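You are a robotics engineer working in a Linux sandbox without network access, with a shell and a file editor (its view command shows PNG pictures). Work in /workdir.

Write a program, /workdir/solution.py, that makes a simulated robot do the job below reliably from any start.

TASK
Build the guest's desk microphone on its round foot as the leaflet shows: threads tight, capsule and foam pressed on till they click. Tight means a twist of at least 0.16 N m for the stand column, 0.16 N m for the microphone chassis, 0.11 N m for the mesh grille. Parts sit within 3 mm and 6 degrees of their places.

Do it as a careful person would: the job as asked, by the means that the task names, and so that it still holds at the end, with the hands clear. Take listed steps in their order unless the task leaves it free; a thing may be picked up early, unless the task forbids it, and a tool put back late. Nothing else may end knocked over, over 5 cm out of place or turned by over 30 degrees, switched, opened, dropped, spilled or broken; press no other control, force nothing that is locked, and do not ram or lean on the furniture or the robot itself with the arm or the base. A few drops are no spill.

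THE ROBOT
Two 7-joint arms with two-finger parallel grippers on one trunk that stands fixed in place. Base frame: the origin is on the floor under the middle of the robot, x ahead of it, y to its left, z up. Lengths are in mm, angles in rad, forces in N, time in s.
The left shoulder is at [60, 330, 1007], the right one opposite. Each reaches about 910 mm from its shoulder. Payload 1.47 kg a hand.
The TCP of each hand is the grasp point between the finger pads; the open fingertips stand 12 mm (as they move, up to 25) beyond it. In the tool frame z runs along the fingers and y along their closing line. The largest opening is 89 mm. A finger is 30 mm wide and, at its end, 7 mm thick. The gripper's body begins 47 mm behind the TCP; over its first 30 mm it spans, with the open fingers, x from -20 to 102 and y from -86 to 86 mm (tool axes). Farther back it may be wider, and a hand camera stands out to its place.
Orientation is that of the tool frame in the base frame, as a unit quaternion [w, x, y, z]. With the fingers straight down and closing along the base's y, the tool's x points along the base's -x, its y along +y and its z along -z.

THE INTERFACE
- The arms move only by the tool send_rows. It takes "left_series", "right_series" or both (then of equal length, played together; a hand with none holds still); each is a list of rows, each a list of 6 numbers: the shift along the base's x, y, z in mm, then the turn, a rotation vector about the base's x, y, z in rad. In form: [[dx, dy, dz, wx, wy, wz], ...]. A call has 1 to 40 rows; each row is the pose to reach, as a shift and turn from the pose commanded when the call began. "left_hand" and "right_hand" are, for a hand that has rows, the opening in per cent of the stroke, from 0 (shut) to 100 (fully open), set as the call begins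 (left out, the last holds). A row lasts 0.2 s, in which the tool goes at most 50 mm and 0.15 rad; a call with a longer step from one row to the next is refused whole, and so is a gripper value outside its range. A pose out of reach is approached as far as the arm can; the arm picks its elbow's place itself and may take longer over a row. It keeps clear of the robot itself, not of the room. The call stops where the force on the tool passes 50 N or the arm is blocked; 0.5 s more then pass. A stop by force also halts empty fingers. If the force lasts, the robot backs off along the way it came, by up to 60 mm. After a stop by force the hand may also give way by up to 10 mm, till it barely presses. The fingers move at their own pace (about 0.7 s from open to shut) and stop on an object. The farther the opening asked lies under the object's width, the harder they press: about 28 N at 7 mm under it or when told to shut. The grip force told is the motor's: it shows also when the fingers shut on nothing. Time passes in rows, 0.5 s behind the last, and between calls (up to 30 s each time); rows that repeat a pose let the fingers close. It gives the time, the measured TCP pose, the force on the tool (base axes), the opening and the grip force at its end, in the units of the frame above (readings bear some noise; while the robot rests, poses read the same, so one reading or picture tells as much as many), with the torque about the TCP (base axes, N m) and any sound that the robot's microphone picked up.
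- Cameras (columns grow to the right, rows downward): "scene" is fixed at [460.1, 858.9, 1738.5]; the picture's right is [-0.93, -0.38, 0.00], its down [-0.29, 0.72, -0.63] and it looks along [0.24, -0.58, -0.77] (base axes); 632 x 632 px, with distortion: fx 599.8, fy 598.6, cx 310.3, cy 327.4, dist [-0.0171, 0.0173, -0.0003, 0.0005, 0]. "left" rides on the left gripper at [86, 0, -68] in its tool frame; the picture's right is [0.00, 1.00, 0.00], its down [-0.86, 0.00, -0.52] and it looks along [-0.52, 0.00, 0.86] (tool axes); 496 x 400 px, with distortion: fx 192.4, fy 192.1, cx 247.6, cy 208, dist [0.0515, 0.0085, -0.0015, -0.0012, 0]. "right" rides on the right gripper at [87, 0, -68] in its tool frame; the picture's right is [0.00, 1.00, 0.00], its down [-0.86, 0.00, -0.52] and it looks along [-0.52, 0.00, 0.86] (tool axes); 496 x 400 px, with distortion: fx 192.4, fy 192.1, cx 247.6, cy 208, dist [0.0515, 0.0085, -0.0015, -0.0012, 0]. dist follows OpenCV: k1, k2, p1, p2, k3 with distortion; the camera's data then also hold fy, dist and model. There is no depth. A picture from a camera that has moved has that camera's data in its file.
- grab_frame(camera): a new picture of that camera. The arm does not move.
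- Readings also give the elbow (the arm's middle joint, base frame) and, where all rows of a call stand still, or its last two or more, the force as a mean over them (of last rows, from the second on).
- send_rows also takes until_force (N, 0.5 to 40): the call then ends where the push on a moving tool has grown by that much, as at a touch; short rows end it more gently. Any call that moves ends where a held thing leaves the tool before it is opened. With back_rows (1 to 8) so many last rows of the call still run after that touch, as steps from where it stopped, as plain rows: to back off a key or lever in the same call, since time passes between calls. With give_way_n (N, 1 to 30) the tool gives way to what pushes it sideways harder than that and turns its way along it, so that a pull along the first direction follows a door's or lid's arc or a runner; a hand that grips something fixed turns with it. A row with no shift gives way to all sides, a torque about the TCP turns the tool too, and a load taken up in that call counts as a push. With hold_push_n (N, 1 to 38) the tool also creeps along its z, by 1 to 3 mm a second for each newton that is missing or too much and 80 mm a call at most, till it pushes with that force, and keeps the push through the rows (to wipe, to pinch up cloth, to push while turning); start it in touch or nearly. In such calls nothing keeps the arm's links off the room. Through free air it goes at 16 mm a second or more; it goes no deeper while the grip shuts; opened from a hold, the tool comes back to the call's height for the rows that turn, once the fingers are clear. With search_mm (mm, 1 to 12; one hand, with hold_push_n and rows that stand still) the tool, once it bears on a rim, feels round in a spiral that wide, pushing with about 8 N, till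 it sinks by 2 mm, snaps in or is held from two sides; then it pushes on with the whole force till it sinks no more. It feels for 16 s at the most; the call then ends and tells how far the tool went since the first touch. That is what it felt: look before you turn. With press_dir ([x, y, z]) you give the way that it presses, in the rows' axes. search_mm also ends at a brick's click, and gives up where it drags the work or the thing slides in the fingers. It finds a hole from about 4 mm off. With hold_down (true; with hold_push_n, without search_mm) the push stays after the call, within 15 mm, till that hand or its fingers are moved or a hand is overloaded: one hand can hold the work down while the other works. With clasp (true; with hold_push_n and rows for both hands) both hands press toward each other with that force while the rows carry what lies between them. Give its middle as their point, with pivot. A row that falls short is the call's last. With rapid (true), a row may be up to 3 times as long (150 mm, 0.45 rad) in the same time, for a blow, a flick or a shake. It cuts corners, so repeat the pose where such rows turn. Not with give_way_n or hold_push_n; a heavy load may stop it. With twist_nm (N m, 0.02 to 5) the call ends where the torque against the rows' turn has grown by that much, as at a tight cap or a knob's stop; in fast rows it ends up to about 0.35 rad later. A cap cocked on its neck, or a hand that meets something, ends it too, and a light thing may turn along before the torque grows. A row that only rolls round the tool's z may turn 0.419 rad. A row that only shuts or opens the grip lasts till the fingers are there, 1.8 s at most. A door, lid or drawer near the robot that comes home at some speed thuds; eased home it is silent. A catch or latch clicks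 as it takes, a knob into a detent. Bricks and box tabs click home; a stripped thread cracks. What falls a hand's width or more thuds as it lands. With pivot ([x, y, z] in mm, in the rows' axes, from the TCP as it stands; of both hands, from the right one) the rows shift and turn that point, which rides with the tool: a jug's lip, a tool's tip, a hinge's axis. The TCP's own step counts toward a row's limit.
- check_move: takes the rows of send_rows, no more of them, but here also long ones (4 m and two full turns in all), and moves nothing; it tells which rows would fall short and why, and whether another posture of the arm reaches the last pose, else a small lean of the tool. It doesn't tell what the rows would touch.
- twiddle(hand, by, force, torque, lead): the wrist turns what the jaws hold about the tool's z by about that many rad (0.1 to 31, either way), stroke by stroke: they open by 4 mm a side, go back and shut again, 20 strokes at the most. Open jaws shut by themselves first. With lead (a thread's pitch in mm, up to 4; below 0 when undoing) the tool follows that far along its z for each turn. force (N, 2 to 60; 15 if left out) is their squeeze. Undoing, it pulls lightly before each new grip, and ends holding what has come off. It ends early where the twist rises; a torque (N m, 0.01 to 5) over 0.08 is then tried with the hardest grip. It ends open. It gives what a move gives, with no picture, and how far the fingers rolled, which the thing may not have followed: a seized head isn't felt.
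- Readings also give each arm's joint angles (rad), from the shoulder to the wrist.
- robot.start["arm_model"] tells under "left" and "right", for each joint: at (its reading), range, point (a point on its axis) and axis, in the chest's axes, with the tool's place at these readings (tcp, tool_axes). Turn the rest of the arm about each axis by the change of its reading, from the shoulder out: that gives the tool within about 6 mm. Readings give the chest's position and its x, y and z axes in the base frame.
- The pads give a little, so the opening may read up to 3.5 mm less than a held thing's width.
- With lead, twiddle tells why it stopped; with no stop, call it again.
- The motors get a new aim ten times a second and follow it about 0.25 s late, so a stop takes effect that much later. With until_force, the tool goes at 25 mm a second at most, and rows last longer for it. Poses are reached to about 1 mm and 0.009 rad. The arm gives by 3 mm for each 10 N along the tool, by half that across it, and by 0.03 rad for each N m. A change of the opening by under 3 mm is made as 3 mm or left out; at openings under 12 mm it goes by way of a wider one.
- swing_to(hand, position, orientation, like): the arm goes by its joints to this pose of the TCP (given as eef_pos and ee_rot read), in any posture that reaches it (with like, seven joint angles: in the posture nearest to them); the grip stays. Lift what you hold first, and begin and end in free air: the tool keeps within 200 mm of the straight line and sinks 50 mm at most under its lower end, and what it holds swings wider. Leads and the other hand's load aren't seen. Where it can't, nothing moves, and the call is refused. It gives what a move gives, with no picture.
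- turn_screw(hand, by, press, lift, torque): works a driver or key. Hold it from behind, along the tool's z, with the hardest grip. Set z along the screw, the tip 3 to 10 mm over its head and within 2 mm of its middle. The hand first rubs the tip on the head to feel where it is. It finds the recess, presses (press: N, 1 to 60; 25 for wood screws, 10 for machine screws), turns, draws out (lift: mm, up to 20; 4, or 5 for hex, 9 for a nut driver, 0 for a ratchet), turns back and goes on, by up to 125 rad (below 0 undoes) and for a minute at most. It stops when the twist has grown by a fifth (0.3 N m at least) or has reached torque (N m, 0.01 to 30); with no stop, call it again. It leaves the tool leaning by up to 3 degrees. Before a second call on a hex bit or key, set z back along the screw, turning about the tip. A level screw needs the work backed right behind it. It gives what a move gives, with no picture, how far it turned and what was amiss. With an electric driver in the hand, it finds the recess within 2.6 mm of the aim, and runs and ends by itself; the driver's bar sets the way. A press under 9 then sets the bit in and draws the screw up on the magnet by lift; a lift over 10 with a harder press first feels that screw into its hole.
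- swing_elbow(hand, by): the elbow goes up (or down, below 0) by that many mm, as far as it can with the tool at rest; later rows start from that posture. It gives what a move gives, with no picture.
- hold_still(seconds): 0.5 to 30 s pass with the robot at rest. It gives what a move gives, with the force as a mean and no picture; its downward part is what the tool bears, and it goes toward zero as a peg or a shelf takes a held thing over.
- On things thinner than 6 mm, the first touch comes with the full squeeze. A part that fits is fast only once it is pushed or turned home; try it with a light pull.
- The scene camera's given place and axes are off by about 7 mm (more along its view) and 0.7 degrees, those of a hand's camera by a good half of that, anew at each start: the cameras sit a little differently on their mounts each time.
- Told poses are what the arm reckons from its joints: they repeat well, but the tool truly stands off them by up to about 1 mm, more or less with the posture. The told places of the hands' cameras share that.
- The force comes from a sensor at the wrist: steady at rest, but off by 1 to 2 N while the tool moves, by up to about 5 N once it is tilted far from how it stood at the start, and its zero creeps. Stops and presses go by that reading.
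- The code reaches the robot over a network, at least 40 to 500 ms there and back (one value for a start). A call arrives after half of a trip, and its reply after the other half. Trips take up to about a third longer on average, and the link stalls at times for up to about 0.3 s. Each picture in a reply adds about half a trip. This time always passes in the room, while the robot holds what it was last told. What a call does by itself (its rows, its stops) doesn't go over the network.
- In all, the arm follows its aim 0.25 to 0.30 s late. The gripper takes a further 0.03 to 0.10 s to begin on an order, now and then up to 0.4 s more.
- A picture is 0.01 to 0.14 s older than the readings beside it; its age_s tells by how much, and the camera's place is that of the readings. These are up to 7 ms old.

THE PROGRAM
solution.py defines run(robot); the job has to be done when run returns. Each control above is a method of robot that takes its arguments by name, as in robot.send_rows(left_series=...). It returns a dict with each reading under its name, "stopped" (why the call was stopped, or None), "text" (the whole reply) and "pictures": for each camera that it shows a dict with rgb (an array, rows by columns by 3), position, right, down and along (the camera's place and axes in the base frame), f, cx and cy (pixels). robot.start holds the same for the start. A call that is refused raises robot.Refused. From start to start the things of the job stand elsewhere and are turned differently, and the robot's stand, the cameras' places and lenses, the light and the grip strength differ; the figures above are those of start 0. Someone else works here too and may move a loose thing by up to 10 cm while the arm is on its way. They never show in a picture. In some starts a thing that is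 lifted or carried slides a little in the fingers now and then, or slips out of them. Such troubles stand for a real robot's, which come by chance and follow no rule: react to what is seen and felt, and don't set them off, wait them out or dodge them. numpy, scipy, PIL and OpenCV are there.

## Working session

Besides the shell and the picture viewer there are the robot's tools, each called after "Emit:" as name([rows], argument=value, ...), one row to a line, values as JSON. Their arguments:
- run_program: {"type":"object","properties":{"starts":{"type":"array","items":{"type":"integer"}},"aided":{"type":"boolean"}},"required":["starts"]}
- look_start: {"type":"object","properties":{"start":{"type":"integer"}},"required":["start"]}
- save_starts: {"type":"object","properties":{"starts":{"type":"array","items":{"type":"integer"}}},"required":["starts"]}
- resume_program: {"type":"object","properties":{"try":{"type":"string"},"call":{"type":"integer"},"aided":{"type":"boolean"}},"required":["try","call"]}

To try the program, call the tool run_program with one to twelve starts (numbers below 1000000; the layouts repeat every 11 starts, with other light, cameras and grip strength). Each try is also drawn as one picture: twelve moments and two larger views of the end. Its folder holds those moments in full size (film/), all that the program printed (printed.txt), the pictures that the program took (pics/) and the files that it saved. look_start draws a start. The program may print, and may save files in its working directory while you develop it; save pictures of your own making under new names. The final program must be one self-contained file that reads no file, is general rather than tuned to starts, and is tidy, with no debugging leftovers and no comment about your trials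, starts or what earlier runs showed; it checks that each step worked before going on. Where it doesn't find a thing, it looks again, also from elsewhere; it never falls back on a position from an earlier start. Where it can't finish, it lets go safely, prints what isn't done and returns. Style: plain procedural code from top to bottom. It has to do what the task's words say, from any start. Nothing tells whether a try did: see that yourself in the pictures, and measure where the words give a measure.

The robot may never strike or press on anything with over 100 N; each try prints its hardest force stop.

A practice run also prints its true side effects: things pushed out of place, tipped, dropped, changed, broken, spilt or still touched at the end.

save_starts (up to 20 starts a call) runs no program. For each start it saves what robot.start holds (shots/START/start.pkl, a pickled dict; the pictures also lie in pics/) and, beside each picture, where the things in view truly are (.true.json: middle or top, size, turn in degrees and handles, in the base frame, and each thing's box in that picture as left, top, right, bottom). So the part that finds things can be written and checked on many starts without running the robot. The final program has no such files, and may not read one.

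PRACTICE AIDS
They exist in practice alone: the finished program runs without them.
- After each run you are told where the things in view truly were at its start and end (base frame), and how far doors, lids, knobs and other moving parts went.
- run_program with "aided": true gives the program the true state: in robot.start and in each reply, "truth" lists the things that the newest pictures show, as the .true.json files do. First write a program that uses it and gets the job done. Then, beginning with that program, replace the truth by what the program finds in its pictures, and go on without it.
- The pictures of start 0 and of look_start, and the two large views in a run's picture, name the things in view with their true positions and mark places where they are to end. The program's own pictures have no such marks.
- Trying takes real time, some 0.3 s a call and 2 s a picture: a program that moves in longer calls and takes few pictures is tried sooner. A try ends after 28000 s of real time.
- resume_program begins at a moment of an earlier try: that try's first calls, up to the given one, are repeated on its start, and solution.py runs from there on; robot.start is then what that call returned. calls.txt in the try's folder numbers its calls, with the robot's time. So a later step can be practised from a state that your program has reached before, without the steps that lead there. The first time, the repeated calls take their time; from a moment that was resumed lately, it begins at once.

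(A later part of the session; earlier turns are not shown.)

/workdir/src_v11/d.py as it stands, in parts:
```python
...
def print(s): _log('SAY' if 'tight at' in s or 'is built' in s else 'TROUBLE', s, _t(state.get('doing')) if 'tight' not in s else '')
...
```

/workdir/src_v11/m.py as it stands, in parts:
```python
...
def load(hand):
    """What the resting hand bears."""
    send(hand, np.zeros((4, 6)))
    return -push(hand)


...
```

Emit:
run_program(starts=[115,116,117,118,119,120,121,122,123,124,125])

```text
start 115: the program ran to its end; ended at 921 s after 480 calls; force stops 0; side effects: none; picture: runs/047_start115/film.png
truly, at the start (base frame, mm): damper ring middle [614.0, 232.0, 759.0], turned -88.0 degrees; logo cube middle [607.0, 442.0, 772.0], turned -88.0 degrees; shock mount middle [703.0, 405.0, 775.0], turned -88.0 degrees; preamp board middle [634.0, -333.0, 781.0], turned -93.0 degrees; body sleeve middle [638.0, -233.0, 786.0], turned -93.0 degrees; pop screen middle [729.0, 229.0, 868.0], turned -88.0 degrees; stand column middle [610.0, 337.0, 795.0], turned -88.0 degrees; microphone chassis middle [643.0, -134.0, 798.0], turned -93.0 degrees; microphone capsule middle [743.0, -139.0, 769.0], turned -93.0 degrees; mesh grille middle [738.0, -239.0, 779.0], turned -93.0 degrees; foam windscreen middle [732.0, -339.0, 781.0], turned -93.0 degrees; music fader middle [630.0, -685.0, 788.0], slid to 0.0 (shut 0.0, open 60.0); host fader middle [690.0, -635.0, 788.0], slid to 60.0 (shut 0.0, open 60.0); guest fader middle [690.0, -585.0, 788.0], slid to 60.0 (shut 0.0, open 60.0); host mute button middle [722.0, -635.0, 783.0], slid to -0.0 (shut 0.0, open 2.0); jingle button middle [722.0, -685.0, 783.0], slid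 to -0.0 (shut 0.0, open 2.0)
truly, at the end (base frame, mm): logo cube middle [715.0, 53.0, 798.0], turned -90.0 degrees; shock mount middle [716.0, 53.0, 863.0], turned -91.0 degrees; body sleeve middle [717.0, 54.0, 902.0], turned -37.0 degrees; pop screen middle [716.0, -6.0, 884.0], turned -90.0 degrees; microphone chassis middle [716.0, 54.0, 894.0], turned -92.0 degrees; foam windscreen middle [716.0, 54.0, 967.0], turned -94.0 degrees; stand parts tray middle [665.0, 344.0, 762.0], turned -88.0 degrees; microphone parts tray middle [691.0, -251.0, 758.0], turned -93.0 degrees; guest fader middle [690.0, -585.0, 788.0], slid to 60.0 (shut 0.0, open 60.0); guest mute button middle [722.0, -585.0, 783.0], slid to -0.0 (shut 0.0, open 2.0)
truly, parts that move: music fader slides from 0 (shut) to 60 (open) mm: 0 at the start, 0 to 0 on the way, 0 at the end; host fader slides from 0 (shut) to 60 (open) mm: 60 at the start, 60 to 60 on the way, 60 at the end; guest fader slides from 0 (shut) to 60 (open) mm: 60 at the start, 60 to 60 on the way, 60 at the end; host mute button slides from 0 (shut) to 2 (open) mm: -0 at the start, -0 to -0 on the way, -0 at the end; jingle button slides from 0 (shut) to 2 (open) mm: -0 at the start, -0 to -0 on the way, -0 at the end; guest mute button slides from 0 (shut) to 2 (open) mm: -0 at the start, -0 to -0 on the way, -0 at the end; guest boom swivel turns from 0 (shut) to 40 (open) degrees: -0 at the start, -0 to -0 on the way, -0 at the end; host boom swivel turns from 0 (shut) to 40 (open) degrees: -0 at the start, -0 to -0 on the way, -0 at the end
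The column is tight at 0.24 N m.
The chassis is tight at 0.33 N m.
The grille is tight at 0.21 N m.
The microphone is built.

start 116: the program ran to its end; ended at 806 s after 512 calls; force stops 0; side effects: none; picture: runs/047_start116/film.png
truly, at the start (base frame, mm): damper ring middle [570.0, 209.0, 759.0], turned -86.0 degrees; logo cube middle [555.0, 419.0, 772.0], turned -86.0 degrees; shock mount middle [653.0, 386.0, 775.0], turned -86.0 degrees; preamp board middle [563.0, -330.0, 781.0], turned -88.0 degrees; body sleeve middle [558.0, -230.0, 786.0], turned -88.0 degrees; pop screen middle [685.0, 211.0, 868.0], turned -86.0 degrees; stand column middle [563.0, 314.0, 795.0], turned -86.0 degrees; microphone chassis middle [554.0, -130.0, 798.0], turned -88.0 degrees; microphone capsule middle [654.0, -126.0, 769.0], turned -88.0 degrees; mesh grille middle [658.0, -226.0, 779.0], turned -88.0 degrees; foam windscreen middle [662.0, -326.0, 781.0], turned -88.0 degrees; microphone parts tray middle [608.0, -228.0, 758.0], turned -88.0 degrees; stand parts tray middle [617.0, 323.0, 762.0], turned -86.0 degrees; round stand foot middle [670.0, 50.0, 772.0], turned -90.0 degrees; host boom swivel middle [814.0, -137.0, 847.0], turned to -0.0 degrees (shut 0.0, open 40.0)
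truly, at the end (base frame, mm): logo cube middle [663.0, 53.0, 798.0], turned -90.0 degrees; shock mount middle [663.0, 54.0, 863.0], turned -91.0 degrees; body sleeve middle [663.0, 53.0, 902.0], turned -89.0 degrees; pop screen middle [663.0, -6.0, 884.0], turned -90.0 degrees; stand column middle [663.0, 54.0, 821.0], turned -128.0 degrees; microphone chassis middle [663.0, 54.0, 894.0], turned -90.0 degrees; foam windscreen middle [663.0, 54.0, 967.0], turned -159.0 degrees; stand parts tray middle [617.0, 323.0, 762.0], turned -86.0 degrees; microphone parts tray middle [610.0, -228.0, 758.0], turned -87.0 degrees; guest fader middle [640.0, -585.0, 788.0], slid to 60.0 (shut 0.0, open 60.0); guest mute button middle [672.0, -585.0, 783.0], slid to -0.0 (shut 0.0, open 2.0); guest boom swivel middle [804.0, 221.0, 847.0], turned to -0.0 degrees (shut 0.0, open 40.0); host fader middle [640.0, -635.0, 788.0], slid to 60.0 (shut 0.0, open 60.0); round stand foot middle [663.0, 54.0, 772.0], turned -90.0 degrees; guest gain knob middle [713.0, -585.0, 789.0], turned to 135.0 degrees (shut 0.0, open 270.0); music fader middle [580.0, -685.0, 788.0], slid to 0.0 (shut 0.0, open 60.0)
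truly, parts that move: host boom swivel turns from 0 (shut) to 40 (open) degrees: -0 at the start, -0 to -0 on the way, -0 at the end; guest boom swivel turns from 0 (shut) to 40 (open) degrees: -0 at the start, -0 to -0 on the way, -0 at the end; guest fader slides from 0 (shut) to 60 (open) mm: 60 at the start, 60 to 60 on the way, 60 at the end; guest mute button slides from 0 (shut) to 2 (open) mm: -0 at the start, -0 to -0 on the way, -0 at the end; host fader slides from 0 (shut) to 60 (open) mm: 60 at the start, 60 to 60 on the way, 60 at the end; dial turns from 0 (shut) to 355 (open) degrees: 0 at the start, 0 to 0 on the way, 0 at the end; guest gain knob turns from 0 (shut) to 270 (open) degrees: 135 at the start, 135 to 135 on the way, 135 at the end; music fader slides from 0 (shut) to 60 (open) mm: 0 at the start, 0 to 0 on the way, 0 at the end
The column is tight at 0.26 N m.
The chassis is tight at 0.35 N m.
The grille is tight at 0.21 N m.
The microphone is built.

start 117: the program ran to its end; ended at 778 s after 473 calls; force stops 0; side effects: none; picture: runs/047_start117/film.png
truly, at the start (base frame, mm): damper ring middle [506.0, 204.0, 759.0], turned -91.0 degrees; logo cube middle [508.0, 414.0, 772.0], turned -91.0 degrees; shock mount middle [602.0, 373.0, 775.0], turned -91.0 degrees; preamp board middle [508.0, -350.0, 781.0], turned -96.0 degrees; body sleeve middle [517.0, -250.0, 786.0], turned -96.0 degrees; pop screen middle [620.0, 196.0, 868.0], turned -91.0 degrees; stand column middle [507.0, 309.0, 795.0], turned -91.0 degrees; microphone chassis middle [527.0, -151.0, 798.0], turned -96.0 degrees; microphone capsule middle [627.0, -161.0, 769.0], turned -96.0 degrees; mesh grille middle [616.0, -260.0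, 779.0], turned -96.0 degrees; foam windscreen middle [606.0, -360.0, 781.0], turned -96.0 degrees; microphone parts tray middle [567.0, -255.0, 758.0], turned -96.0 degrees; stand parts tray middle [562.0, 313.0, 762.0], turned -91.0 degrees; round stand foot middle [620.0, 50.0, 772.0], turned -90.0 degrees; guest boom swivel middle [754.0, 221.0, 847.0], turned to -0.0 degrees (shut 0.0, open 40.0); host boom swivel middle [764.0, -137.0, 847.0], turned to -0.0 degrees (shut 0.0, open 40.0)
truly, at the end (base frame, mm): logo cube middle [613.0, 55.0, 798.0], turned -90.0 degrees; shock mount middle [613.0, 55.0, 863.0], turned -89.0 degrees; body sleeve middle [613.0, 55.0, 902.0], turned -96.0 degrees; pop screen middle [614.0, -5.0, 884.0], turned -89.0 degrees; microphone chassis middle [613.0, 54.0, 894.0], turned -90.0 degrees; foam windscreen middle [613.0, 54.0, 967.0], turned -94.0 degrees; stand parts tray middle [562.0, 313.0, 762.0], turned -91.0 degrees; microphone parts tray middle [568.0, -255.0, 758.0], turned -96.0 degrees; guest fader middle [590.0, -585.0, 788.0], slid to 60.0 (shut 0.0, open 60.0); guest boom swivel middle [754.0, 221.0, 847.0], turned to -0.0 degrees (shut 0.0, open 40.0); guest mute button middle [622.0, -585.0, 783.0], slid to -0.0 (shut 0.0, open 2.0); host fader middle [590.0, -635.0, 788.0], slid to 60.0 (shut 0.0, open 60.0); round stand foot middle [613.0, 54.0, 772.0], turned -89.0 degrees; binder clip middle [760.0, -240.0, 758.0], turned -70.0 degrees; memory card middle [741.0, -447.0, 751.0], turned -78.0 degrees; host boom swivel middle [764.0, -137.0, 847.0], turned to -0.0 degrees (shut 0.0, open 40.0)
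truly, parts that move: guest boom swivel turns from 0 (shut) to 40 (open) degrees: -0 at the start, -0 to -0 on the way, -0 at the end; host boom swivel turns from 0 (shut) to 40 (open) degrees: -0 at the start, -0 to -0 on the way, -0 at the end; guest fader slides from 0 (shut) to 60 (open) mm: 60 at the start, 60 to 60 on the way, 60 at the end; guest mute button slides from 0 (shut) to 2 (open) mm: -0 at the start, -0 to -0 on the way, -0 at the end; guest gain knob turns from 0 (shut) to 270 (open) degrees: 135 at the start, 135 to 135 on the way, 135 at the end; dial turns from 0 (shut) to 355 (open) degrees: 0 at the start, 0 to 0 on the way, 0 at the end; host fader slides from 0 (shut) to 60 (open) mm: 60 at the start, 60 to 60 on the way, 60 at the end
The column is tight at 0.23 N m.
The chassis is tight at 0.32 N m.
The grille is tight at 0.22 N m.
The microphone is built.

start 118: the program ran to its end; ended at 961 s after 496 calls; force stops 0; side effects: none; picture: runs/047_start118/film.png
truly, at the start (base frame, mm): damper ring middle [570.0, 240.0, 759.0], turned -95.0 degrees; logo cube middle [589.0, 449.0, 772.0], turned -95.0 degrees; shock mount middle [680.0, 400.0, 775.0], turned -95.0 degrees; preamp board middle [576.0, -337.0, 781.0], turned -85.0 degrees; body sleeve middle [565.0, -238.0, 786.0], turned -85.0 degrees; pop screen middle [684.0, 222.0, 868.0], turned -95.0 degrees; stand column middle [579.0, 344.0, 795.0], turned -95.0 degrees; microphone chassis middle [556.0, -138.0, 798.0], turned -85.0 degrees; microphone capsule middle [656.0, -129.0, 769.0], turned -85.0 degrees; mesh grille middle [665.0, -229.0, 779.0], turned -85.0 degrees; foam windscreen middle [674.0, -328.0, 781.0], turned -85.0 degrees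; stand parts tray middle [635.0, 344.0, 762.0], turned -95.0 degrees; microphone parts tray middle [615.0, -233.0, 758.0], turned -85.0 degrees; guest boom swivel middle [804.0, 221.0, 847.0], turned to -0.0 degrees (shut 0.0, open 40.0); round stand foot middle [670.0, 50.0, 772.0], turned -90.0 degrees; host boom swivel middle [814.0, -137.0, 847.0], turned to -0.0 degrees (shut 0.0, open 40.0)
truly, at the end (base frame, mm): logo cube middle [665.0, 53.0, 798.0], turned -91.0 degrees; shock mount middle [666.0, 53.0, 863.0], turned -90.0 degrees; body sleeve middle [666.0, 53.0, 902.0], turned -86.0 degrees; pop screen middle [666.0, -6.0, 884.0], turned -90.0 degrees; microphone chassis middle [666.0, 54.0, 894.0], turned -91.0 degrees; foam windscreen middle [666.0, 54.0, 967.0], turned -84.0 degrees; stand parts tray middle [635.0, 344.0, 762.0], turned -95.0 degrees; microphone parts tray middle [617.0, -233.0, 758.0], turned -84.0 degrees; guest fader middle [640.0, -585.0, 788.0], slid to 60.0 (shut 0.0, open 60.0); guest boom swivel middle [804.0, 221.0, 847.0], turned to -0.0 degrees (shut 0.0, open 40.0); host fader middle [640.0, -635.0, 788.0], slid to 60.0 (shut 0.0, open 60.0); round stand foot middle [666.0, 54.0, 772.0], turned -90.0 degrees; binder clip middle [810.0, -240.0, 758.0], turned -70.0 degrees; memory card middle [796.0, -402.0, 751.0], turned -98.0 degrees
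truly, parts that move: guest boom swivel turns from 0 (shut) to 40 (open) degrees: -0 at the start, -0 to -0 on the way, -0 at the end; host boom swivel turns from 0 (shut) to 40 (open) degrees: -0 at the start, -0 to -0 on the way, -0 at the end; guest fader slides from 0 (shut) to 60 (open) mm: 60 at the start, 60 to 60 on the way, 60 at the end; guest mute button slides from 0 (shut) to 2 (open) mm: -0 at the start, -0 to -0 on the way, -0 at the end; host fader slides from 0 (shut) to 60 (open) mm: 60 at the start, 60 to 60 on the way, 60 at the end; dial turns from 0 (shut) to 355 (open) degrees: 0 at the start, 0 to 0 on the way, 0 at the end
The column is tight at 0.25 N m.
The chassis is tight at 0.34 N m.
The grille is tight at 0.22 N m.
The microphone is built.

start 119: the program ran to its end; ended at 815 s after 479 calls; force stops 0; side effects: none; picture: runs/047_start119/film.png
truly, at the start (base frame, mm): damper ring middle [563.0, 117.0, 759.0], turned -94.0 degrees; logo cube middle [579.0, 326.0, 772.0], turned -94.0 degrees; shock mount middle [670.0, 279.0, 775.0], turned -94.0 degrees; preamp board middle [563.0, -419.0, 781.0], turned -88.0 degrees; body sleeve middle [559.0, -319.0, 786.0], turned -88.0 degrees; pop screen middle [677.0, 101.0, 868.0], turned -94.0 degrees; stand column middle [571.0, 222.0, 795.0], turned -94.0 degrees; microphone chassis middle [556.0, -219.0, 798.0], turned -88.0 degrees; microphone capsule middle [656.0, -216.0, 769.0], turned -88.0 degrees; mesh grille middle [659.0, -316.0, 779.0], turned -88.0 degrees; foam windscreen middle [662.0, -416.0, 781.0], turned -88.0 degrees; microphone parts tray middle [609.0, -317.0, 758.0], turned -88.0 degrees; stand parts tray middle [626.0, 223.0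, 762.0], turned -94.0 degrees; host boom swivel middle [814.0, -237.0, 847.0], turned to -0.0 degrees (shut 0.0, open 40.0); round stand foot middle [670.0, -50.0, 772.0], turned -90.0 degrees; guest boom swivel middle [804.0, 121.0, 847.0], turned to -0.0 degrees (shut 0.0, open 40.0)
truly, at the end (base frame, mm): logo cube middle [667.0, -55.0, 798.0], turned -90.0 degrees; shock mount middle [667.0, -56.0, 863.0], turned -89.0 degrees; body sleeve middle [668.0, -55.0, 902.0], turned -90.0 degrees; pop screen middle [667.0, -113.0, 884.0], turned -90.0 degrees; stand column middle [667.0, -55.0, 821.0], turned -140.0 degrees; microphone chassis middle [667.0, -55.0, 894.0], turned -90.0 degrees; foam windscreen middle [667.0, -55.0, 967.0], turned 16.0 degrees; microphone parts tray middle [611.0, -317.0, 758.0], turned -88.0 degrees; stand parts tray middle [626.0, 223.0, 762.0], turned -94.0 degrees; dial middle [680.0, 580.0, 798.0], turned to 0.0 degrees (shut 0.0, open 355.0); kitchen timer middle [680.0, 580.0, 767.0], turned -80.0 degrees; host boom swivel middle [814.0, -237.0, 847.0], turned to -0.0 degrees (shut 0.0, open 40.0); round stand foot middle [667.0, -55.0, 772.0], turned -90.0 degrees; binder clip middle [810.0, -340.0, 758.0], turned -70.0 degrees; highlighter middle [802.0, 369.0, 758.0], turned 8.0 degrees; highlighter cap middle [796.0, 416.0, 759.0], turned 8.0 degrees
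truly, parts that move: host boom swivel turns from 0 (shut) to 40 (open) degrees: -0 at the start, -0 to -0 on the way, -0 at the end; guest boom swivel turns from 0 (shut) to 40 (open) degrees: -0 at the start, -0 to -0 on the way, -0 at the end; dial turns from 0 (shut) to 355 (open) degrees: 0 at the start, 0 to 0 on the way, 0 at the end; guest fader slides from 0 (shut) to 60 (open) mm: 60 at the start, 60 to 60 on the way, 60 at the end; guest mute button slides from 0 (shut) to 2 (open) mm: -0 at the start, -0 to -0 on the way, -0 at the end
The column is tight at 0.25 N m.
The chassis is tight at 0.33 N m.
The grille is tight at 0.21 N m.
The foam: the fingers did not close on it.
The microphone is built.

start 120: the program ran to its end; ended at 834 s after 517 calls; force stops 0; side effects: none; picture: runs/047_start120/film.png
truly, at the start (base frame, mm): damper ring middle [612.0, 182.0, 759.0], turned -85.0 degrees; logo cube middle [596.0, 391.0, 772.0], turned -85.0 degrees; shock mount middle [694.0, 359.0, 775.0], turned -85.0 degrees; preamp board middle [629.0, -396.0, 781.0], turned -88.0 degrees; body sleeve middle [623.0, -296.0, 786.0], turned -88.0 degrees; pop screen middle [728.0, 184.0, 868.0], turned -85.0 degrees; stand column middle [604.0, 287.0, 795.0], turned -85.0 degrees; microphone chassis middle [618.0, -196.0, 798.0], turned -88.0 degrees; microphone capsule middle [718.0, -192.0, 769.0], turned -88.0 degrees; mesh grille middle [723.0, -291.0, 779.0], turned -88.0 degrees; foam windscreen middle [727.0, -391.0, 781.0], turned -88.0 degrees; music fader middle [630.0, -735.0, 788.0], slid to 0.0 (shut 0.0, open 60.0); guest fader middle [690.0, -635.0, 788.0], slid to 60.0 (shut 0.0, open 60.0); host fader middle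 [690.0, -685.0, 788.0], slid to 60.0 (shut 0.0, open 60.0); guest mute button middle [722.0, -635.0, 783.0], slid to -0.0 (shut 0.0, open 2.0)
truly, at the end (base frame, mm): logo cube middle [718.0, 0.0, 798.0], turned -91.0 degrees; shock mount middle [719.0, 1.0, 863.0], turned -90.0 degrees; body sleeve middle [719.0, 0.0, 902.0], turned -89.0 degrees; pop screen middle [718.0, -58.0, 884.0], turned -91.0 degrees; microphone chassis middle [719.0, 0.0, 894.0], turned -90.0 degrees; foam windscreen middle [719.0, 0.0, 967.0], turned 35.0 degrees; stand parts tray middle [659.0, 296.0, 762.0], turned -85.0 degrees; microphone parts tray middle [674.0, -294.0, 758.0], turned -87.0 degrees
truly, parts that move: music fader slides from 0 (shut) to 60 (open) mm: 0 at the start, 0 to 0 on the way, 0 at the end; guest fader slides from 0 (shut) to 60 (open) mm: 60 at the start, 60 to 60 on the way, 60 at the end; host fader slides from 0 (shut) to 60 (open) mm: 60 at the start, 60 to 60 on the way, 60 at the end; guest mute button slides from 0 (shut) to 2 (open) mm: -0 at the start, -0 to -0 on the way, -0 at the end; dial turns from 0 (shut) to 355 (open) degrees: 0 at the start, 0 to 0 on the way, 0 at the end; guest boom swivel turns from 0 (shut) to 40 (open) degrees: -0 at the start, -0 to -0 on the way, -0 at the end; host boom swivel turns from 0 (shut) to 40 (open) degrees: -0 at the start, -0 to -0 on the way, -0 at the end; guest gain knob turns from 0 (shut) to 270 (open) degrees: 135 at the start, 135 to 135 on the way, 135 at the end
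The column is tight at 0.25 N m.
The chassis is tight at 0.33 N m.
The grille is tight at 0.20 N m.
The microphone is built.

start 121: the program ran to its end; ended at 950 s after 438 calls; force stops 0; side effects: none; picture: runs/047_start121/film.png
truly, at the start (base frame, mm): damper ring middle [583.0, 150.0, 759.0], turned -87.0 degrees; logo cube middle [572.0, 360.0, 772.0], turned -87.0 degrees; shock mount middle [669.0, 325.0, 775.0], turned -87.0 degrees; preamp board middle [580.0, -376.0, 781.0], turned -95.0 degrees; body sleeve middle [587.0, -276.0, 786.0], turned -95.0 degrees; pop screen middle [698.0, 149.0, 868.0], turned -87.0 degrees; stand column middle [577.0, 255.0, 795.0], turned -87.0 degrees; microphone chassis middle [596.0, -177.0, 798.0], turned -95.0 degrees; microphone capsule middle [695.0, -185.0, 769.0], turned -95.0 degrees; mesh grille middle [687.0, -285.0, 779.0], turned -95.0 degrees; foam windscreen middle [679.0, -384.0, 781.0], turned -95.0 degrees; music fader middle [580.0, -735.0, 788.0], slid to 0.0 (shut 0.0, open 60.0); guest fader middle [640.0, -635.0, 788.0], slid to 60.0 (shut 0.0, open 60.0); host fader middle [640.0, -685.0, 788.0], slid to 60.0 (shut 0.0, open 60.0); stand parts tray middle [632.0, 263.0, 762.0], turned -87.0 degrees; guest mute button middle [672.0, -635.0, 783.0], slid to -0.0 (shut 0.0, open 2.0)
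truly, at the end (base frame, mm): logo cube middle [665.0, 2.0, 798.0], turned -90.0 degrees; shock mount middle [664.0, 2.0, 863.0], turned -91.0 degrees; body sleeve middle [664.0, 3.0, 902.0], turned -98.0 degrees; pop screen middle [664.0, -57.0, 884.0], turned -90.0 degrees; microphone chassis middle [664.0, 3.0, 894.0], turned -91.0 degrees; foam windscreen middle [664.0, 3.0, 967.0], turned -94.0 degrees; microphone parts tray middle [638.0, -281.0, 758.0], turned -95.0 degrees; stand parts tray middle [632.0, 263.0, 762.0], turned -87.0 degrees; guest fader middle [640.0, -635.0, 788.0], slid to 60.0 (shut 0.0, open 60.0); guest boom swivel middle [804.0, 171.0, 847.0], turned to -0.0 degrees (shut 0.0, open 40.0); host boom swivel middle [814.0, -187.0, 847.0], turned to -0.0 degrees (shut 0.0, open 40.0); dial middle [680.0, 630.0, 798.0], turned to 0.0 degrees (shut 0.0, open 355.0); binder clip middle [810.0, -290.0, 758.0], turned -70.0 degrees; guest mute button middle [672.0, -635.0, 783.0], slid to -0.0 (shut 0.0, open 2.0)
truly, parts that move: music fader slides from 0 (shut) to 60 (open) mm: 0 at the start, 0 to 0 on the way, 0 at the end; guest fader slides from 0 (shut) to 60 (open) mm: 60 at the start, 60 to 60 on the way, 60 at the end; host fader slides from 0 (shut) to 60 (open) mm: 60 at the start, 60 to 60 on the way, 60 at the end; guest mute button slides from 0 (shut) to 2 (open) mm: -0 at the start, -0 to -0 on the way, -0 at the end; dial turns from 0 (shut) to 355 (open) degrees: 0 at the start, 0 to 0 on the way, 0 at the end; host boom swivel turns from 0 (shut) to 40 (open) degrees: -0 at the start, -0 to -0 on the way, -0 at the end; guest boom swivel turns from 0 (shut) to 40 (open) degrees: -0 at the start, -0 to -0 on the way,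 -0 at the end; guest gain knob turns from 0 (shut) to 270 (open) degrees: 135 at the start, 135 to 135 on the way, 135 at the end
The column is tight at 0.26 N m.
The chassis is tight at 0.33 N m.
The grille is tight at 0.21 N m.
The microphone is built.

start 122: the program ran to its end; ended at 929 s after 466 calls; force stops 0; side effects: none; picture: runs/047_start122/film.png
truly, at the start (base frame, mm): damper ring middle [569.0, 247.0, 759.0], turned -92.0 degrees; logo cube middle [575.0, 457.0, 772.0], turned -92.0 degrees; shock mount middle [669.0, 414.0, 775.0], turned -92.0 degrees; preamp board middle [591.0, -312.0, 781.0], turned -91.0 degrees; body sleeve middle [591.0, -212.0, 786.0], turned -91.0 degrees; pop screen middle [683.0, 236.0, 868.0], turned -92.0 degrees; stand column middle [572.0, 352.0, 795.0], turned -92.0 degrees; microphone chassis middle [593.0, -112.0, 798.0], turned -91.0 degrees; microphone capsule middle [693.0, -114.0, 769.0], turned -91.0 degrees; mesh grille middle [691.0, -214.0, 779.0], turned -91.0 degrees; foam windscreen middle [690.0, -314.0, 781.0], turned -91.0 degrees; microphone parts tray middle [641.0, -213.0, 758.0], turned -91.0 degrees; round stand foot middle [670.0, 50.0, 772.0], turned -90.0 degrees; host boom swivel middle [814.0, -137.0, 847.0], turned to -0.0 degrees (shut 0.0, open 40.0)
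truly, at the end (base frame, mm): logo cube middle [665.0, 51.0, 798.0], turned -91.0 degrees; shock mount middle [667.0, 51.0, 863.0], turned -91.0 degrees; body sleeve middle [666.0, 51.0, 902.0], turned -92.0 degrees; pop screen middle [665.0, -9.0, 884.0], turned -91.0 degrees; stand column middle [666.0, 51.0, 821.0], turned -136.0 degrees; microphone chassis middle [666.0, 51.0, 894.0], turned -93.0 degrees; foam windscreen middle [666.0, 51.0, 967.0], turned -91.0 degrees; stand parts tray middle [627.0, 355.0, 762.0], turned -92.0 degrees; microphone parts tray middle [643.0, -213.0, 758.0], turned -91.0 degrees; guest fader middle [640.0, -585.0, 788.0], slid to 60.0 (shut 0.0, open 60.0); guest mute button middle [672.0, -585.0, 783.0], slid to -0.0 (shut 0.0, open 2.0); guest boom swivel middle [804.0, 221.0, 847.0], turned to -0.0 degrees (shut 0.0, open 40.0); host fader middle [640.0, -635.0, 788.0], slid to 60.0 (shut 0.0, open 60.0); guest gain knob middle [713.0, -585.0, 789.0], turned to 135.0 degrees (shut 0.0, open 270.0); round stand foot middle [666.0, 51.0, 772.0], turned -91.0 degrees; music fader middle [580.0, -685.0, 788.0], slid to 0.0 (shut 0.0, open 60.0)
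truly, parts that move: host boom swivel turns from 0 (shut) to 40 (open) degrees: -0 at the start, -0 to -0 on the way, -0 at the end; guest boom swivel turns from 0 (shut) to 40 (open) degrees: -0 at the start, -0 to -0 on the way, -0 at the end; guest fader slides from 0 (shut) to 60 (open) mm: 60 at the start, 60 to 60 on the way, 60 at the end; guest mute button slides from 0 (shut) to 2 (open) mm: -0 at the start, -0 to -0 on the way, -0 at the end; host fader slides from 0 (shut) to 60 (open) mm: 60 at the start, 60 to 60 on the way, 60 at the end; dial turns from 0 (shut) to 355 (open) degrees: 0 at the start, 0 to 0 on the way, 0 at the end; guest gain knob turns from 0 (shut) to 270 (open) degrees: 135 at the start, 135 to 135 on the way, 135 at the end; music fader slides from 0 (shut) to 60 (open) mm: 0 at the start, 0 to 0 on the way, 0 at the end
The column is tight at 0.26 N m.
The chassis is tight at 0.33 N m.
The grille is tight at 0.22 N m.
The microphone is built.

start 123: the program ran to its end; ended at 1042 s after 591 calls; force stops 0; side effects: none; picture: runs/047_start123/film.png
truly, at the start (base frame, mm): damper ring middle [534.0, 164.0, 759.0], turned -85.0 degrees; logo cube middle [516.0, 373.0, 772.0], turned -85.0 degrees; shock mount middle [614.0, 341.0, 775.0], turned -85.0 degrees; preamp board middle [524.0, -373.0, 781.0], turned -94.0 degrees; body sleeve middle [530.0, -274.0, 786.0], turned -94.0 degrees; pop screen middle [649.0, 166.0, 868.0], turned -85.0 degrees; stand column middle [525.0, 269.0, 795.0], turned -85.0 degrees; microphone chassis middle [538.0, -174.0, 798.0], turned -94.0 degrees; microphone capsule middle [638.0, -182.0, 769.0], turned -94.0 degrees; mesh grille middle [630.0, -281.0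, 779.0], turned -94.0 degrees; foam windscreen middle [622.0, -381.0, 781.0], turned -94.0 degrees; microphone parts tray middle [580.0, -277.0, 758.0], turned -94.0 degrees; round stand foot middle [620.0, 0.0, 772.0], turned -90.0 degrees; host boom swivel middle [764.0, -187.0, 847.0], turned to -0.0 degrees (shut 0.0, open 40.0); stand parts tray middle [579.0, 278.0, 762.0], turned -85.0 degrees; binder clip middle [760.0, -290.0, 758.0], turned -70.0 degrees
truly, at the end (base frame, mm): damper ring middle [621.0, 2.0, 775.0], turned -21.0 degrees; logo cube middle [621.0, 3.0, 798.0], turned -90.0 degrees; shock mount middle [621.0, 3.0, 863.0], turned -92.0 degrees; body sleeve middle [620.0, 2.0, 902.0], turned -100.0 degrees; pop screen middle [620.0, -58.0, 884.0], turned -89.0 degrees; microphone chassis middle [620.0, 2.0, 894.0], turned -92.0 degrees; foam windscreen middle [620.0, 2.0, 967.0], turned -92.0 degrees; microphone parts tray middle [582.0, -277.0, 758.0], turned -94.0 degrees; stand parts tray middle [579.0, 278.0, 762.0], turned -85.0 degrees; guest boom swivel middle [754.0, 171.0, 847.0], turned to -0.0 degrees (shut 0.0, open 40.0); host boom swivel middle [764.0, -187.0, 847.0], turned to -0.0 degrees (shut 0.0, open 40.0); binder clip middle [760.0, -290.0, 758.0], turned -70.0 degrees; guest fader middle [590.0, -635.0, 788.0], slid to 60.0 (shut 0.0, open 60.0); highlighter middle [752.0, 419.0, 758.0], turned 8.0 degrees; dial middle [630.0, 630.0, 798.0], turned to 0.0 degrees (shut 0.0, open 355.0); memory card middle [746.0, -452.0, 751.0], turned -98.0 degrees
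truly, parts that move: host boom swivel turns from 0 (shut) to 40 (open) degrees: -0 at the start, -0 to -0 on the way, -0 at the end; guest boom swivel turns from 0 (shut) to 40 (open) degrees: -0 at the start, -0 to -0 on the way, -0 at the end; dial turns from 0 (shut) to 355 (open) degrees: 0 at the start, 0 to 0 on the way, 0 at the end; guest mute button slides from 0 (shut) to 2 (open) mm: -0 at the start, -0 to -0 on the way, -0 at the end; guest fader slides from 0 (shut) to 60 (open) mm: 60 at the start, 60 to 60 on the way, 60 at the end; guest gain knob turns from 0 (shut) to 270 (open) degrees: 135 at the start, 135 to 135 on the way, 135 at the end
The column is tight at 0.26 N m.
The chassis is tight at 0.38 N m.
The sleeve: it does not go into its place.
The grille is tight at 0.21 N m.
The microphone is built.

start 124: the program ran to its end; ended at 886 s after 492 calls; force stops 0; side effects: none; picture: runs/047_start124/film.png
truly, at the start (base frame, mm): damper ring middle [576.0, 193.0, 759.0], turned -94.0 degrees; logo cube middle [592.0, 402.0, 772.0], turned -94.0 degrees; shock mount middle [684.0, 355.0, 775.0], turned -94.0 degrees; preamp board middle [578.0, -397.0, 781.0], turned -84.0 degrees; body sleeve middle [566.0, -298.0, 786.0], turned -84.0 degrees; pop screen middle [690.0, 177.0, 868.0], turned -94.0 degrees; stand column middle [584.0, 298.0, 795.0], turned -94.0 degrees; microphone chassis middle [556.0, -198.0, 798.0], turned -84.0 degrees; microphone capsule middle [655.0, -188.0, 769.0], turned -84.0 degrees; mesh grille middle [666.0, -287.0, 779.0], turned -84.0 degrees; foam windscreen middle [676.0, -387.0, 781.0], turned -84.0 degrees; stand parts tray middle [639.0, 298.0, 762.0], turned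 -94.0 degrees; round stand foot middle [670.0, 0.0, 772.0], turned -90.0 degrees; microphone parts tray middle [616.0, -293.0, 758.0], turned -84.0 degrees; guest boom swivel middle [804.0, 171.0, 847.0], turned to -0.0 degrees (shut 0.0, open 40.0)
truly, at the end (base frame, mm): logo cube middle [662.0, -2.0, 798.0], turned -90.0 degrees; shock mount middle [662.0, -1.0, 863.0], turned -90.0 degrees; body sleeve middle [662.0, -1.0, 902.0], turned -85.0 degrees; pop screen middle [662.0, -59.0, 884.0], turned -90.0 degrees; stand column middle [662.0, -1.0, 821.0], turned -135.0 degrees; microphone chassis middle [662.0, -1.0, 894.0], turned -91.0 degrees; foam windscreen middle [662.0, -1.0, 967.0], turned -83.0 degrees; microphone parts tray middle [618.0, -292.0, 758.0], turned -83.0 degrees; stand parts tray middle [639.0, 298.0, 762.0], turned -94.0 degrees; guest fader middle [640.0, -635.0, 788.0], slid to 60.0 (shut 0.0, open 60.0); guest boom swivel middle [804.0, 171.0, 847.0], turned to -0.0 degrees (shut 0.0, open 40.0); host boom swivel middle [814.0, -187.0, 847.0], turned to -0.0 degrees (shut 0.0, open 40.0); binder clip middle [810.0, -290.0, 758.0], turned -70.0 degrees; dial middle [680.0, 630.0, 798.0], turned to 0.0 degrees (shut 0.0, open 355.0); guest mute button middle [672.0, -635.0, 783.0], slid to -0.0 (shut 0.0, open 2.0)
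truly, parts that move: guest boom swivel turns from 0 (shut) to 40 (open) degrees: -0 at the start, -0 to -0 on the way, -0 at the end; dial turns from 0 (shut) to 355 (open) degrees: 0 at the start, 0 to 0 on the way, 0 at the end; guest fader slides from 0 (shut) to 60 (open) mm: 60 at the start, 60 to 60 on the way, 60 at the end; guest mute button slides from 0 (shut) to 2 (open) mm: -0 at the start, -0 to -0 on the way, -0 at the end; host boom swivel turns from 0 (shut) to 40 (open) degrees: -0 at the start, -0 to -0 on the way, -0 at the end; guest gain knob turns from 0 (shut) to 270 (open) degrees: 135 at the start, 135 to 135 on the way, 135 at the end
The column is tight at 0.26 N m.
The chassis is tight at 0.34 N m.
The grille is tight at 0.21 N m.
The microphone is built.

start 125: the program ran to its end; ended at 794 s after 464 calls; force stops 0; side effects: none; picture: runs/047_start125/film.png
truly, at the start (base frame, mm): damper ring middle [635.0, 113.0, 759.0], turned -89.0 degrees; logo cube middle [633.0, 323.0, 772.0], turned -89.0 degrees; shock mount middle [728.0, 284.0, 775.0], turned -89.0 degrees; preamp board middle [611.0, -454.0, 781.0], turned -88.0 degrees; body sleeve middle [606.0, -354.0, 786.0], turned -88.0 degrees; pop screen middle [750.0, 107.0, 868.0], turned -89.0 degrees; stand column middle [634.0, 218.0, 795.0], turned -89.0 degrees; microphone chassis middle [603.0, -254.0, 798.0], turned -88.0 degrees; microphone capsule middle [703.0, -251.0, 769.0], turned -88.0 degrees; mesh grille middle [706.0, -351.0, 779.0], turned -88.0 degrees; foam windscreen middle [709.0, -451.0, 781.0], turned -88.0 degrees; stand parts tray middle [689.0, 224.0, 762.0], turned -89.0 degrees; round stand foot middle [720.0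, -50.0, 772.0], turned -90.0 degrees; music fader middle [630.0, -785.0, 788.0], slid to 0.0 (shut 0.0, open 60.0); guest boom swivel middle [854.0, 121.0, 847.0], turned to -0.0 degrees (shut 0.0, open 40.0); guest fader middle [690.0, -685.0, 788.0], slid to 60.0 (shut 0.0, open 60.0)
truly, at the end (base frame, mm): logo cube middle [717.0, -59.0, 798.0], turned -91.0 degrees; shock mount middle [717.0, -58.0, 863.0], turned -91.0 degrees; body sleeve middle [717.0, -58.0, 902.0], turned -90.0 degrees; pop screen middle [715.0, -119.0, 884.0], turned -91.0 degrees; stand column middle [716.0, -58.0, 821.0], turned -127.0 degrees; microphone chassis middle [716.0, -58.0, 894.0], turned -90.0 degrees; foam windscreen middle [716.0, -58.0, 967.0], turned -88.0 degrees; microphone parts tray middle [659.0, -353.0, 758.0], turned -88.0 degrees; stand parts tray middle [689.0, 224.0, 762.0], turned -89.0 degrees; dial middle [730.0, 580.0, 798.0], turned to 0.0 degrees (shut 0.0, open 355.0)
truly, parts that move: music fader slides from 0 (shut) to 60 (open) mm: 0 at the start, 0 to 0 on the way, 0 at the end; guest boom swivel turns from 0 (shut) to 40 (open) degrees: -0 at the start, -0 to -0 on the way, -0 at the end; guest fader slides from 0 (shut) to 60 (open) mm: 60 at the start, 60 to 60 on the way, 60 at the end; dial turns from 0 (shut) to 355 (open) degrees: 0 at the start, 0 to 0 on the way, 0 at the end; host boom swivel turns from 0 (shut) to 40 (open) degrees: -0 at the start, -0 to -0 on the way, -0 at the end; guest mute button slides from 0 (shut) to 2 (open) mm: -0 at the start, -0 to -0 on the way, -0 at the end
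The column is tight at 0.26 N m.
The chassis is tight at 0.34 N m.
The grille is tight at 0.20 N m.
The microphone is built.
```

```bash
cd /workdir; for d in runs/047*; do echo "-- $d"; cat $d/printed.txt; done
```

```text
-- runs/047_start115
The column is tight at 0.24 N m.
The chassis is tight at 0.33 N m.
The grille is tight at 0.21 N m.
The microphone is built.
-- runs/047_start116
The column is tight at 0.26 N m.
The chassis is tight at 0.35 N m.
The grille is tight at 0.21 N m.
The microphone is built.
-- runs/047_start117
The column is tight at 0.23 N m.
The chassis is tight at 0.32 N m.
The grille is tight at 0.22 N m.
The microphone is built.
-- runs/047_start118
The column is tight at 0.25 N m.
The chassis is tight at 0.34 N m.
The grille is tight at 0.22 N m.
The microphone is built.
-- runs/047_start119
The column is tight at 0.25 N m.
The chassis is tight at 0.33 N m.
The grille is tight at 0.21 N m.
The foam: the fingers did not close on it.
The microphone is built.
-- runs/047_start120
The column is tight at 0.25 N m.
The chassis is tight at 0.33 N m.
The grille is tight at 0.20 N m.
The microphone is built.
-- runs/047_start121
The column is tight at 0.26 N m.
The chassis is tight at 0.33 N m.
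The grille is tight at 0.21 N m.
The microphone is built.
-- runs/047_start122
The column is tight at 0.26 N m.
The chassis is tight at 0.33 N m.
The grille is tight at 0.22 N m.
The microphone is built.
-- runs/047_start123
The column is tight at 0.26 N m.
The chassis is tight at 0.38 N m.
The sleeve: it does not go into its place.
The grille is tight at 0.21 N m.
The microphone is built.
-- runs/047_start124
The column is tight at 0.26 N m.
The chassis is tight at 0.34 N m.
The grille is tight at 0.21 N m.
The microphone is built.
-- runs/047_start125
The column is tight at 0.26 N m.
The chassis is tight at 0.34 N m.
The grille is tight at 0.20 N m.
The microphone is built.
```

```bash
cd /workdir && ls runs/047_start123/film | tr '\n' ' '; for s in 115 119 123; do echo; echo $s; ls runs/047_start$s/pics | grep png | tail -n +38 | sed 's/.png//' | tr '\n' ' '; done
```

```text
00_0s.png 01_29s.png 02_81s.png 03_164s.png 04_212s.png 05_268s.png 06_337s.png 07_419s.png 08_516s.png 09_710s.png 10_874s.png 11_1042s.png 
115
198_left 200_left 202_left 206_left 208_left 211_left 221_left 225_right 227_right 231_right 235_right 310_right 312_right 314_right 316_right 323_right 331_right 334_right 336_right 338_right 342_right 345_right 353_right 355_right 357_right 359_right 363_right 366_right 382_right 384_right 386_right 391_right 394_right 447_right 449_right 451_right 455_right 457_right 460_right 467_right 479_right 488_right 490_left 492_left 504_right 506_right 519_left 520_right 
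119
193_left 195_left 199_left 202_left 204_left 211_left 215_right 217_right 221_right 225_right 294_right 296_right 299_right 301_right 307_right 316_right 318_right 320_right 324_right 327_right 338_right 340_right 342_right 346_right 350_right 365_right 367_right 369_right 374_right 377_right 431_right 433_right 435_right 445_right 447_right 449_right 451_right 453_right 455_right 459_right 461_right 463_right 467_right 474_right 482_right 484_left 486_left 499_right 501_right 515_left 516_right 
123
186_left 188_left 192_left 194_left 197_left 204_left 214_left 217_right 220_right 224_right 227_right 232_right 236_right 323_right 326_right 328_right 330_right 336_right 345_right 347_right 349_right 353_right 357_right 363_right 367_right 453_right 455_right 457_right 459_right 461_right 463_right 468_right 471_right 480_right 482_right 484_right 488_right 492_right 508_right 510_right 512_right 518_right 521_right 575_right 577_right 579_right 583_right 585_right 587_right 592_right 601_right 605_right 607_left 609_left 618_right 620_right 632_left 633_right 
```

View /workdir/runs/047_start123/film.png

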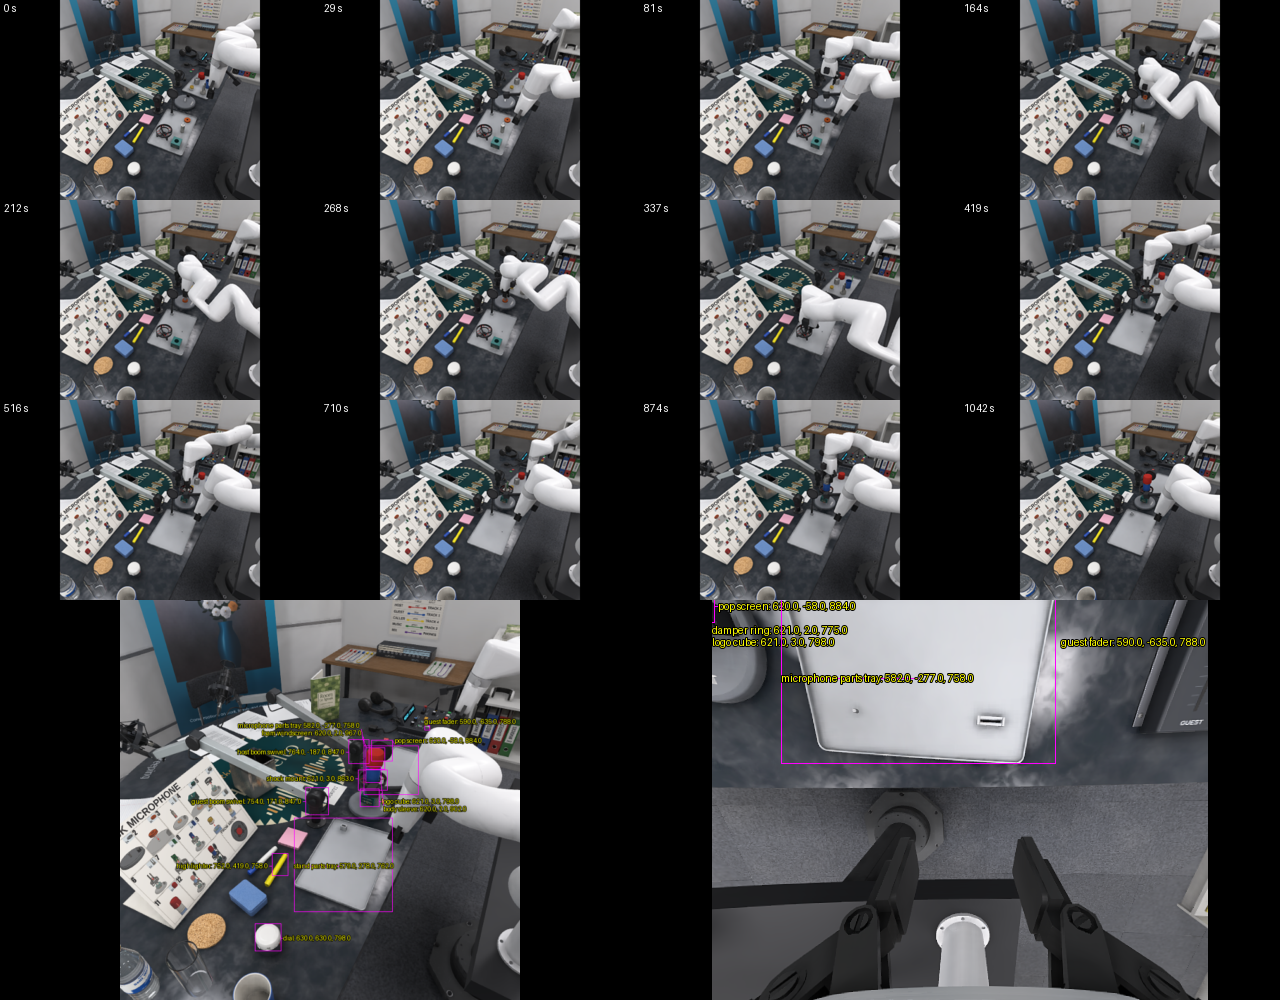

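```bash
cd /workdir && python3 - <<'E'
from PIL import Image, ImageDraw
import json
rows=[(123,'345 357 363 367 463 471'),(119,'435 445 447 451 459 463'),(115,'225 316 334 338 357 384')]
W=Image.new('RGB',(330*6,266*3))
for r,(s,ks) in enumerate(rows):
    for c,k in enumerate(ks.split()):
        m=Image.open(f'runs/047_start{s}/pics/{k}_right.png').convert('RGB').crop((83,60,413,326)); ImageDraw.Draw(m).text((3,3),f'{s}:{k}',fill=(255,255,0)); W.paste(m,(330*c,266*r))
        print(s,k,json.load(open(f'runs/047_start{s}/pics/{k}_right.json'))['position'])
W.save('w/t047.png')
import glob
W=Image.new('RGB',(300*6,400*2))
for i,s in enumerate(range(115,126)):
    f=sorted(glob.glob(f'runs/047_start{s}/pics/*_left.png'))[-1]
    m=Image.open(f).convert('RGB').crop((60,0,360,400)); ImageDraw.Draw(m).text((3,3),str(s),fill=(255,255,0)); W.paste(m,(300*(i%6),400*(i//6)))
W.save('w/e047.png')
E
```

```text
123 345 [706.5, 1.6, 1047.6]
123 357 [706.6, 3.9, 1084.1]
123 363 [707.0, 4.2, 1067.6]
123 367 [708.5, 4.0, 1067.7]
123 463 [614.9, -271.1, 924.7]
123 471 [706.6, 1.4, 1083.7]
119 435 [601.1, -356.6, 915.3]
119 445 [538.9, -379.4, 1139.1]
119 447 [416.9, -250.0, 1143.4]
119 451 [597.8, -79.5, 1138.5]
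119 459 [603.0, -471.2, 864.4]
119 463 [702.9, -96.6, 1109.5]
115 225 [673.3, -52.9, 957.8]
115 316 [647.2, -247.9, 913.2]
115 334 [662.0, -318.0, 935.5]
115 338 [656.2, -332.5, 924.6]
115 357 [647.8, -118.2, 903.5]
115 384 [643.6, -229.2, 935.9]
```

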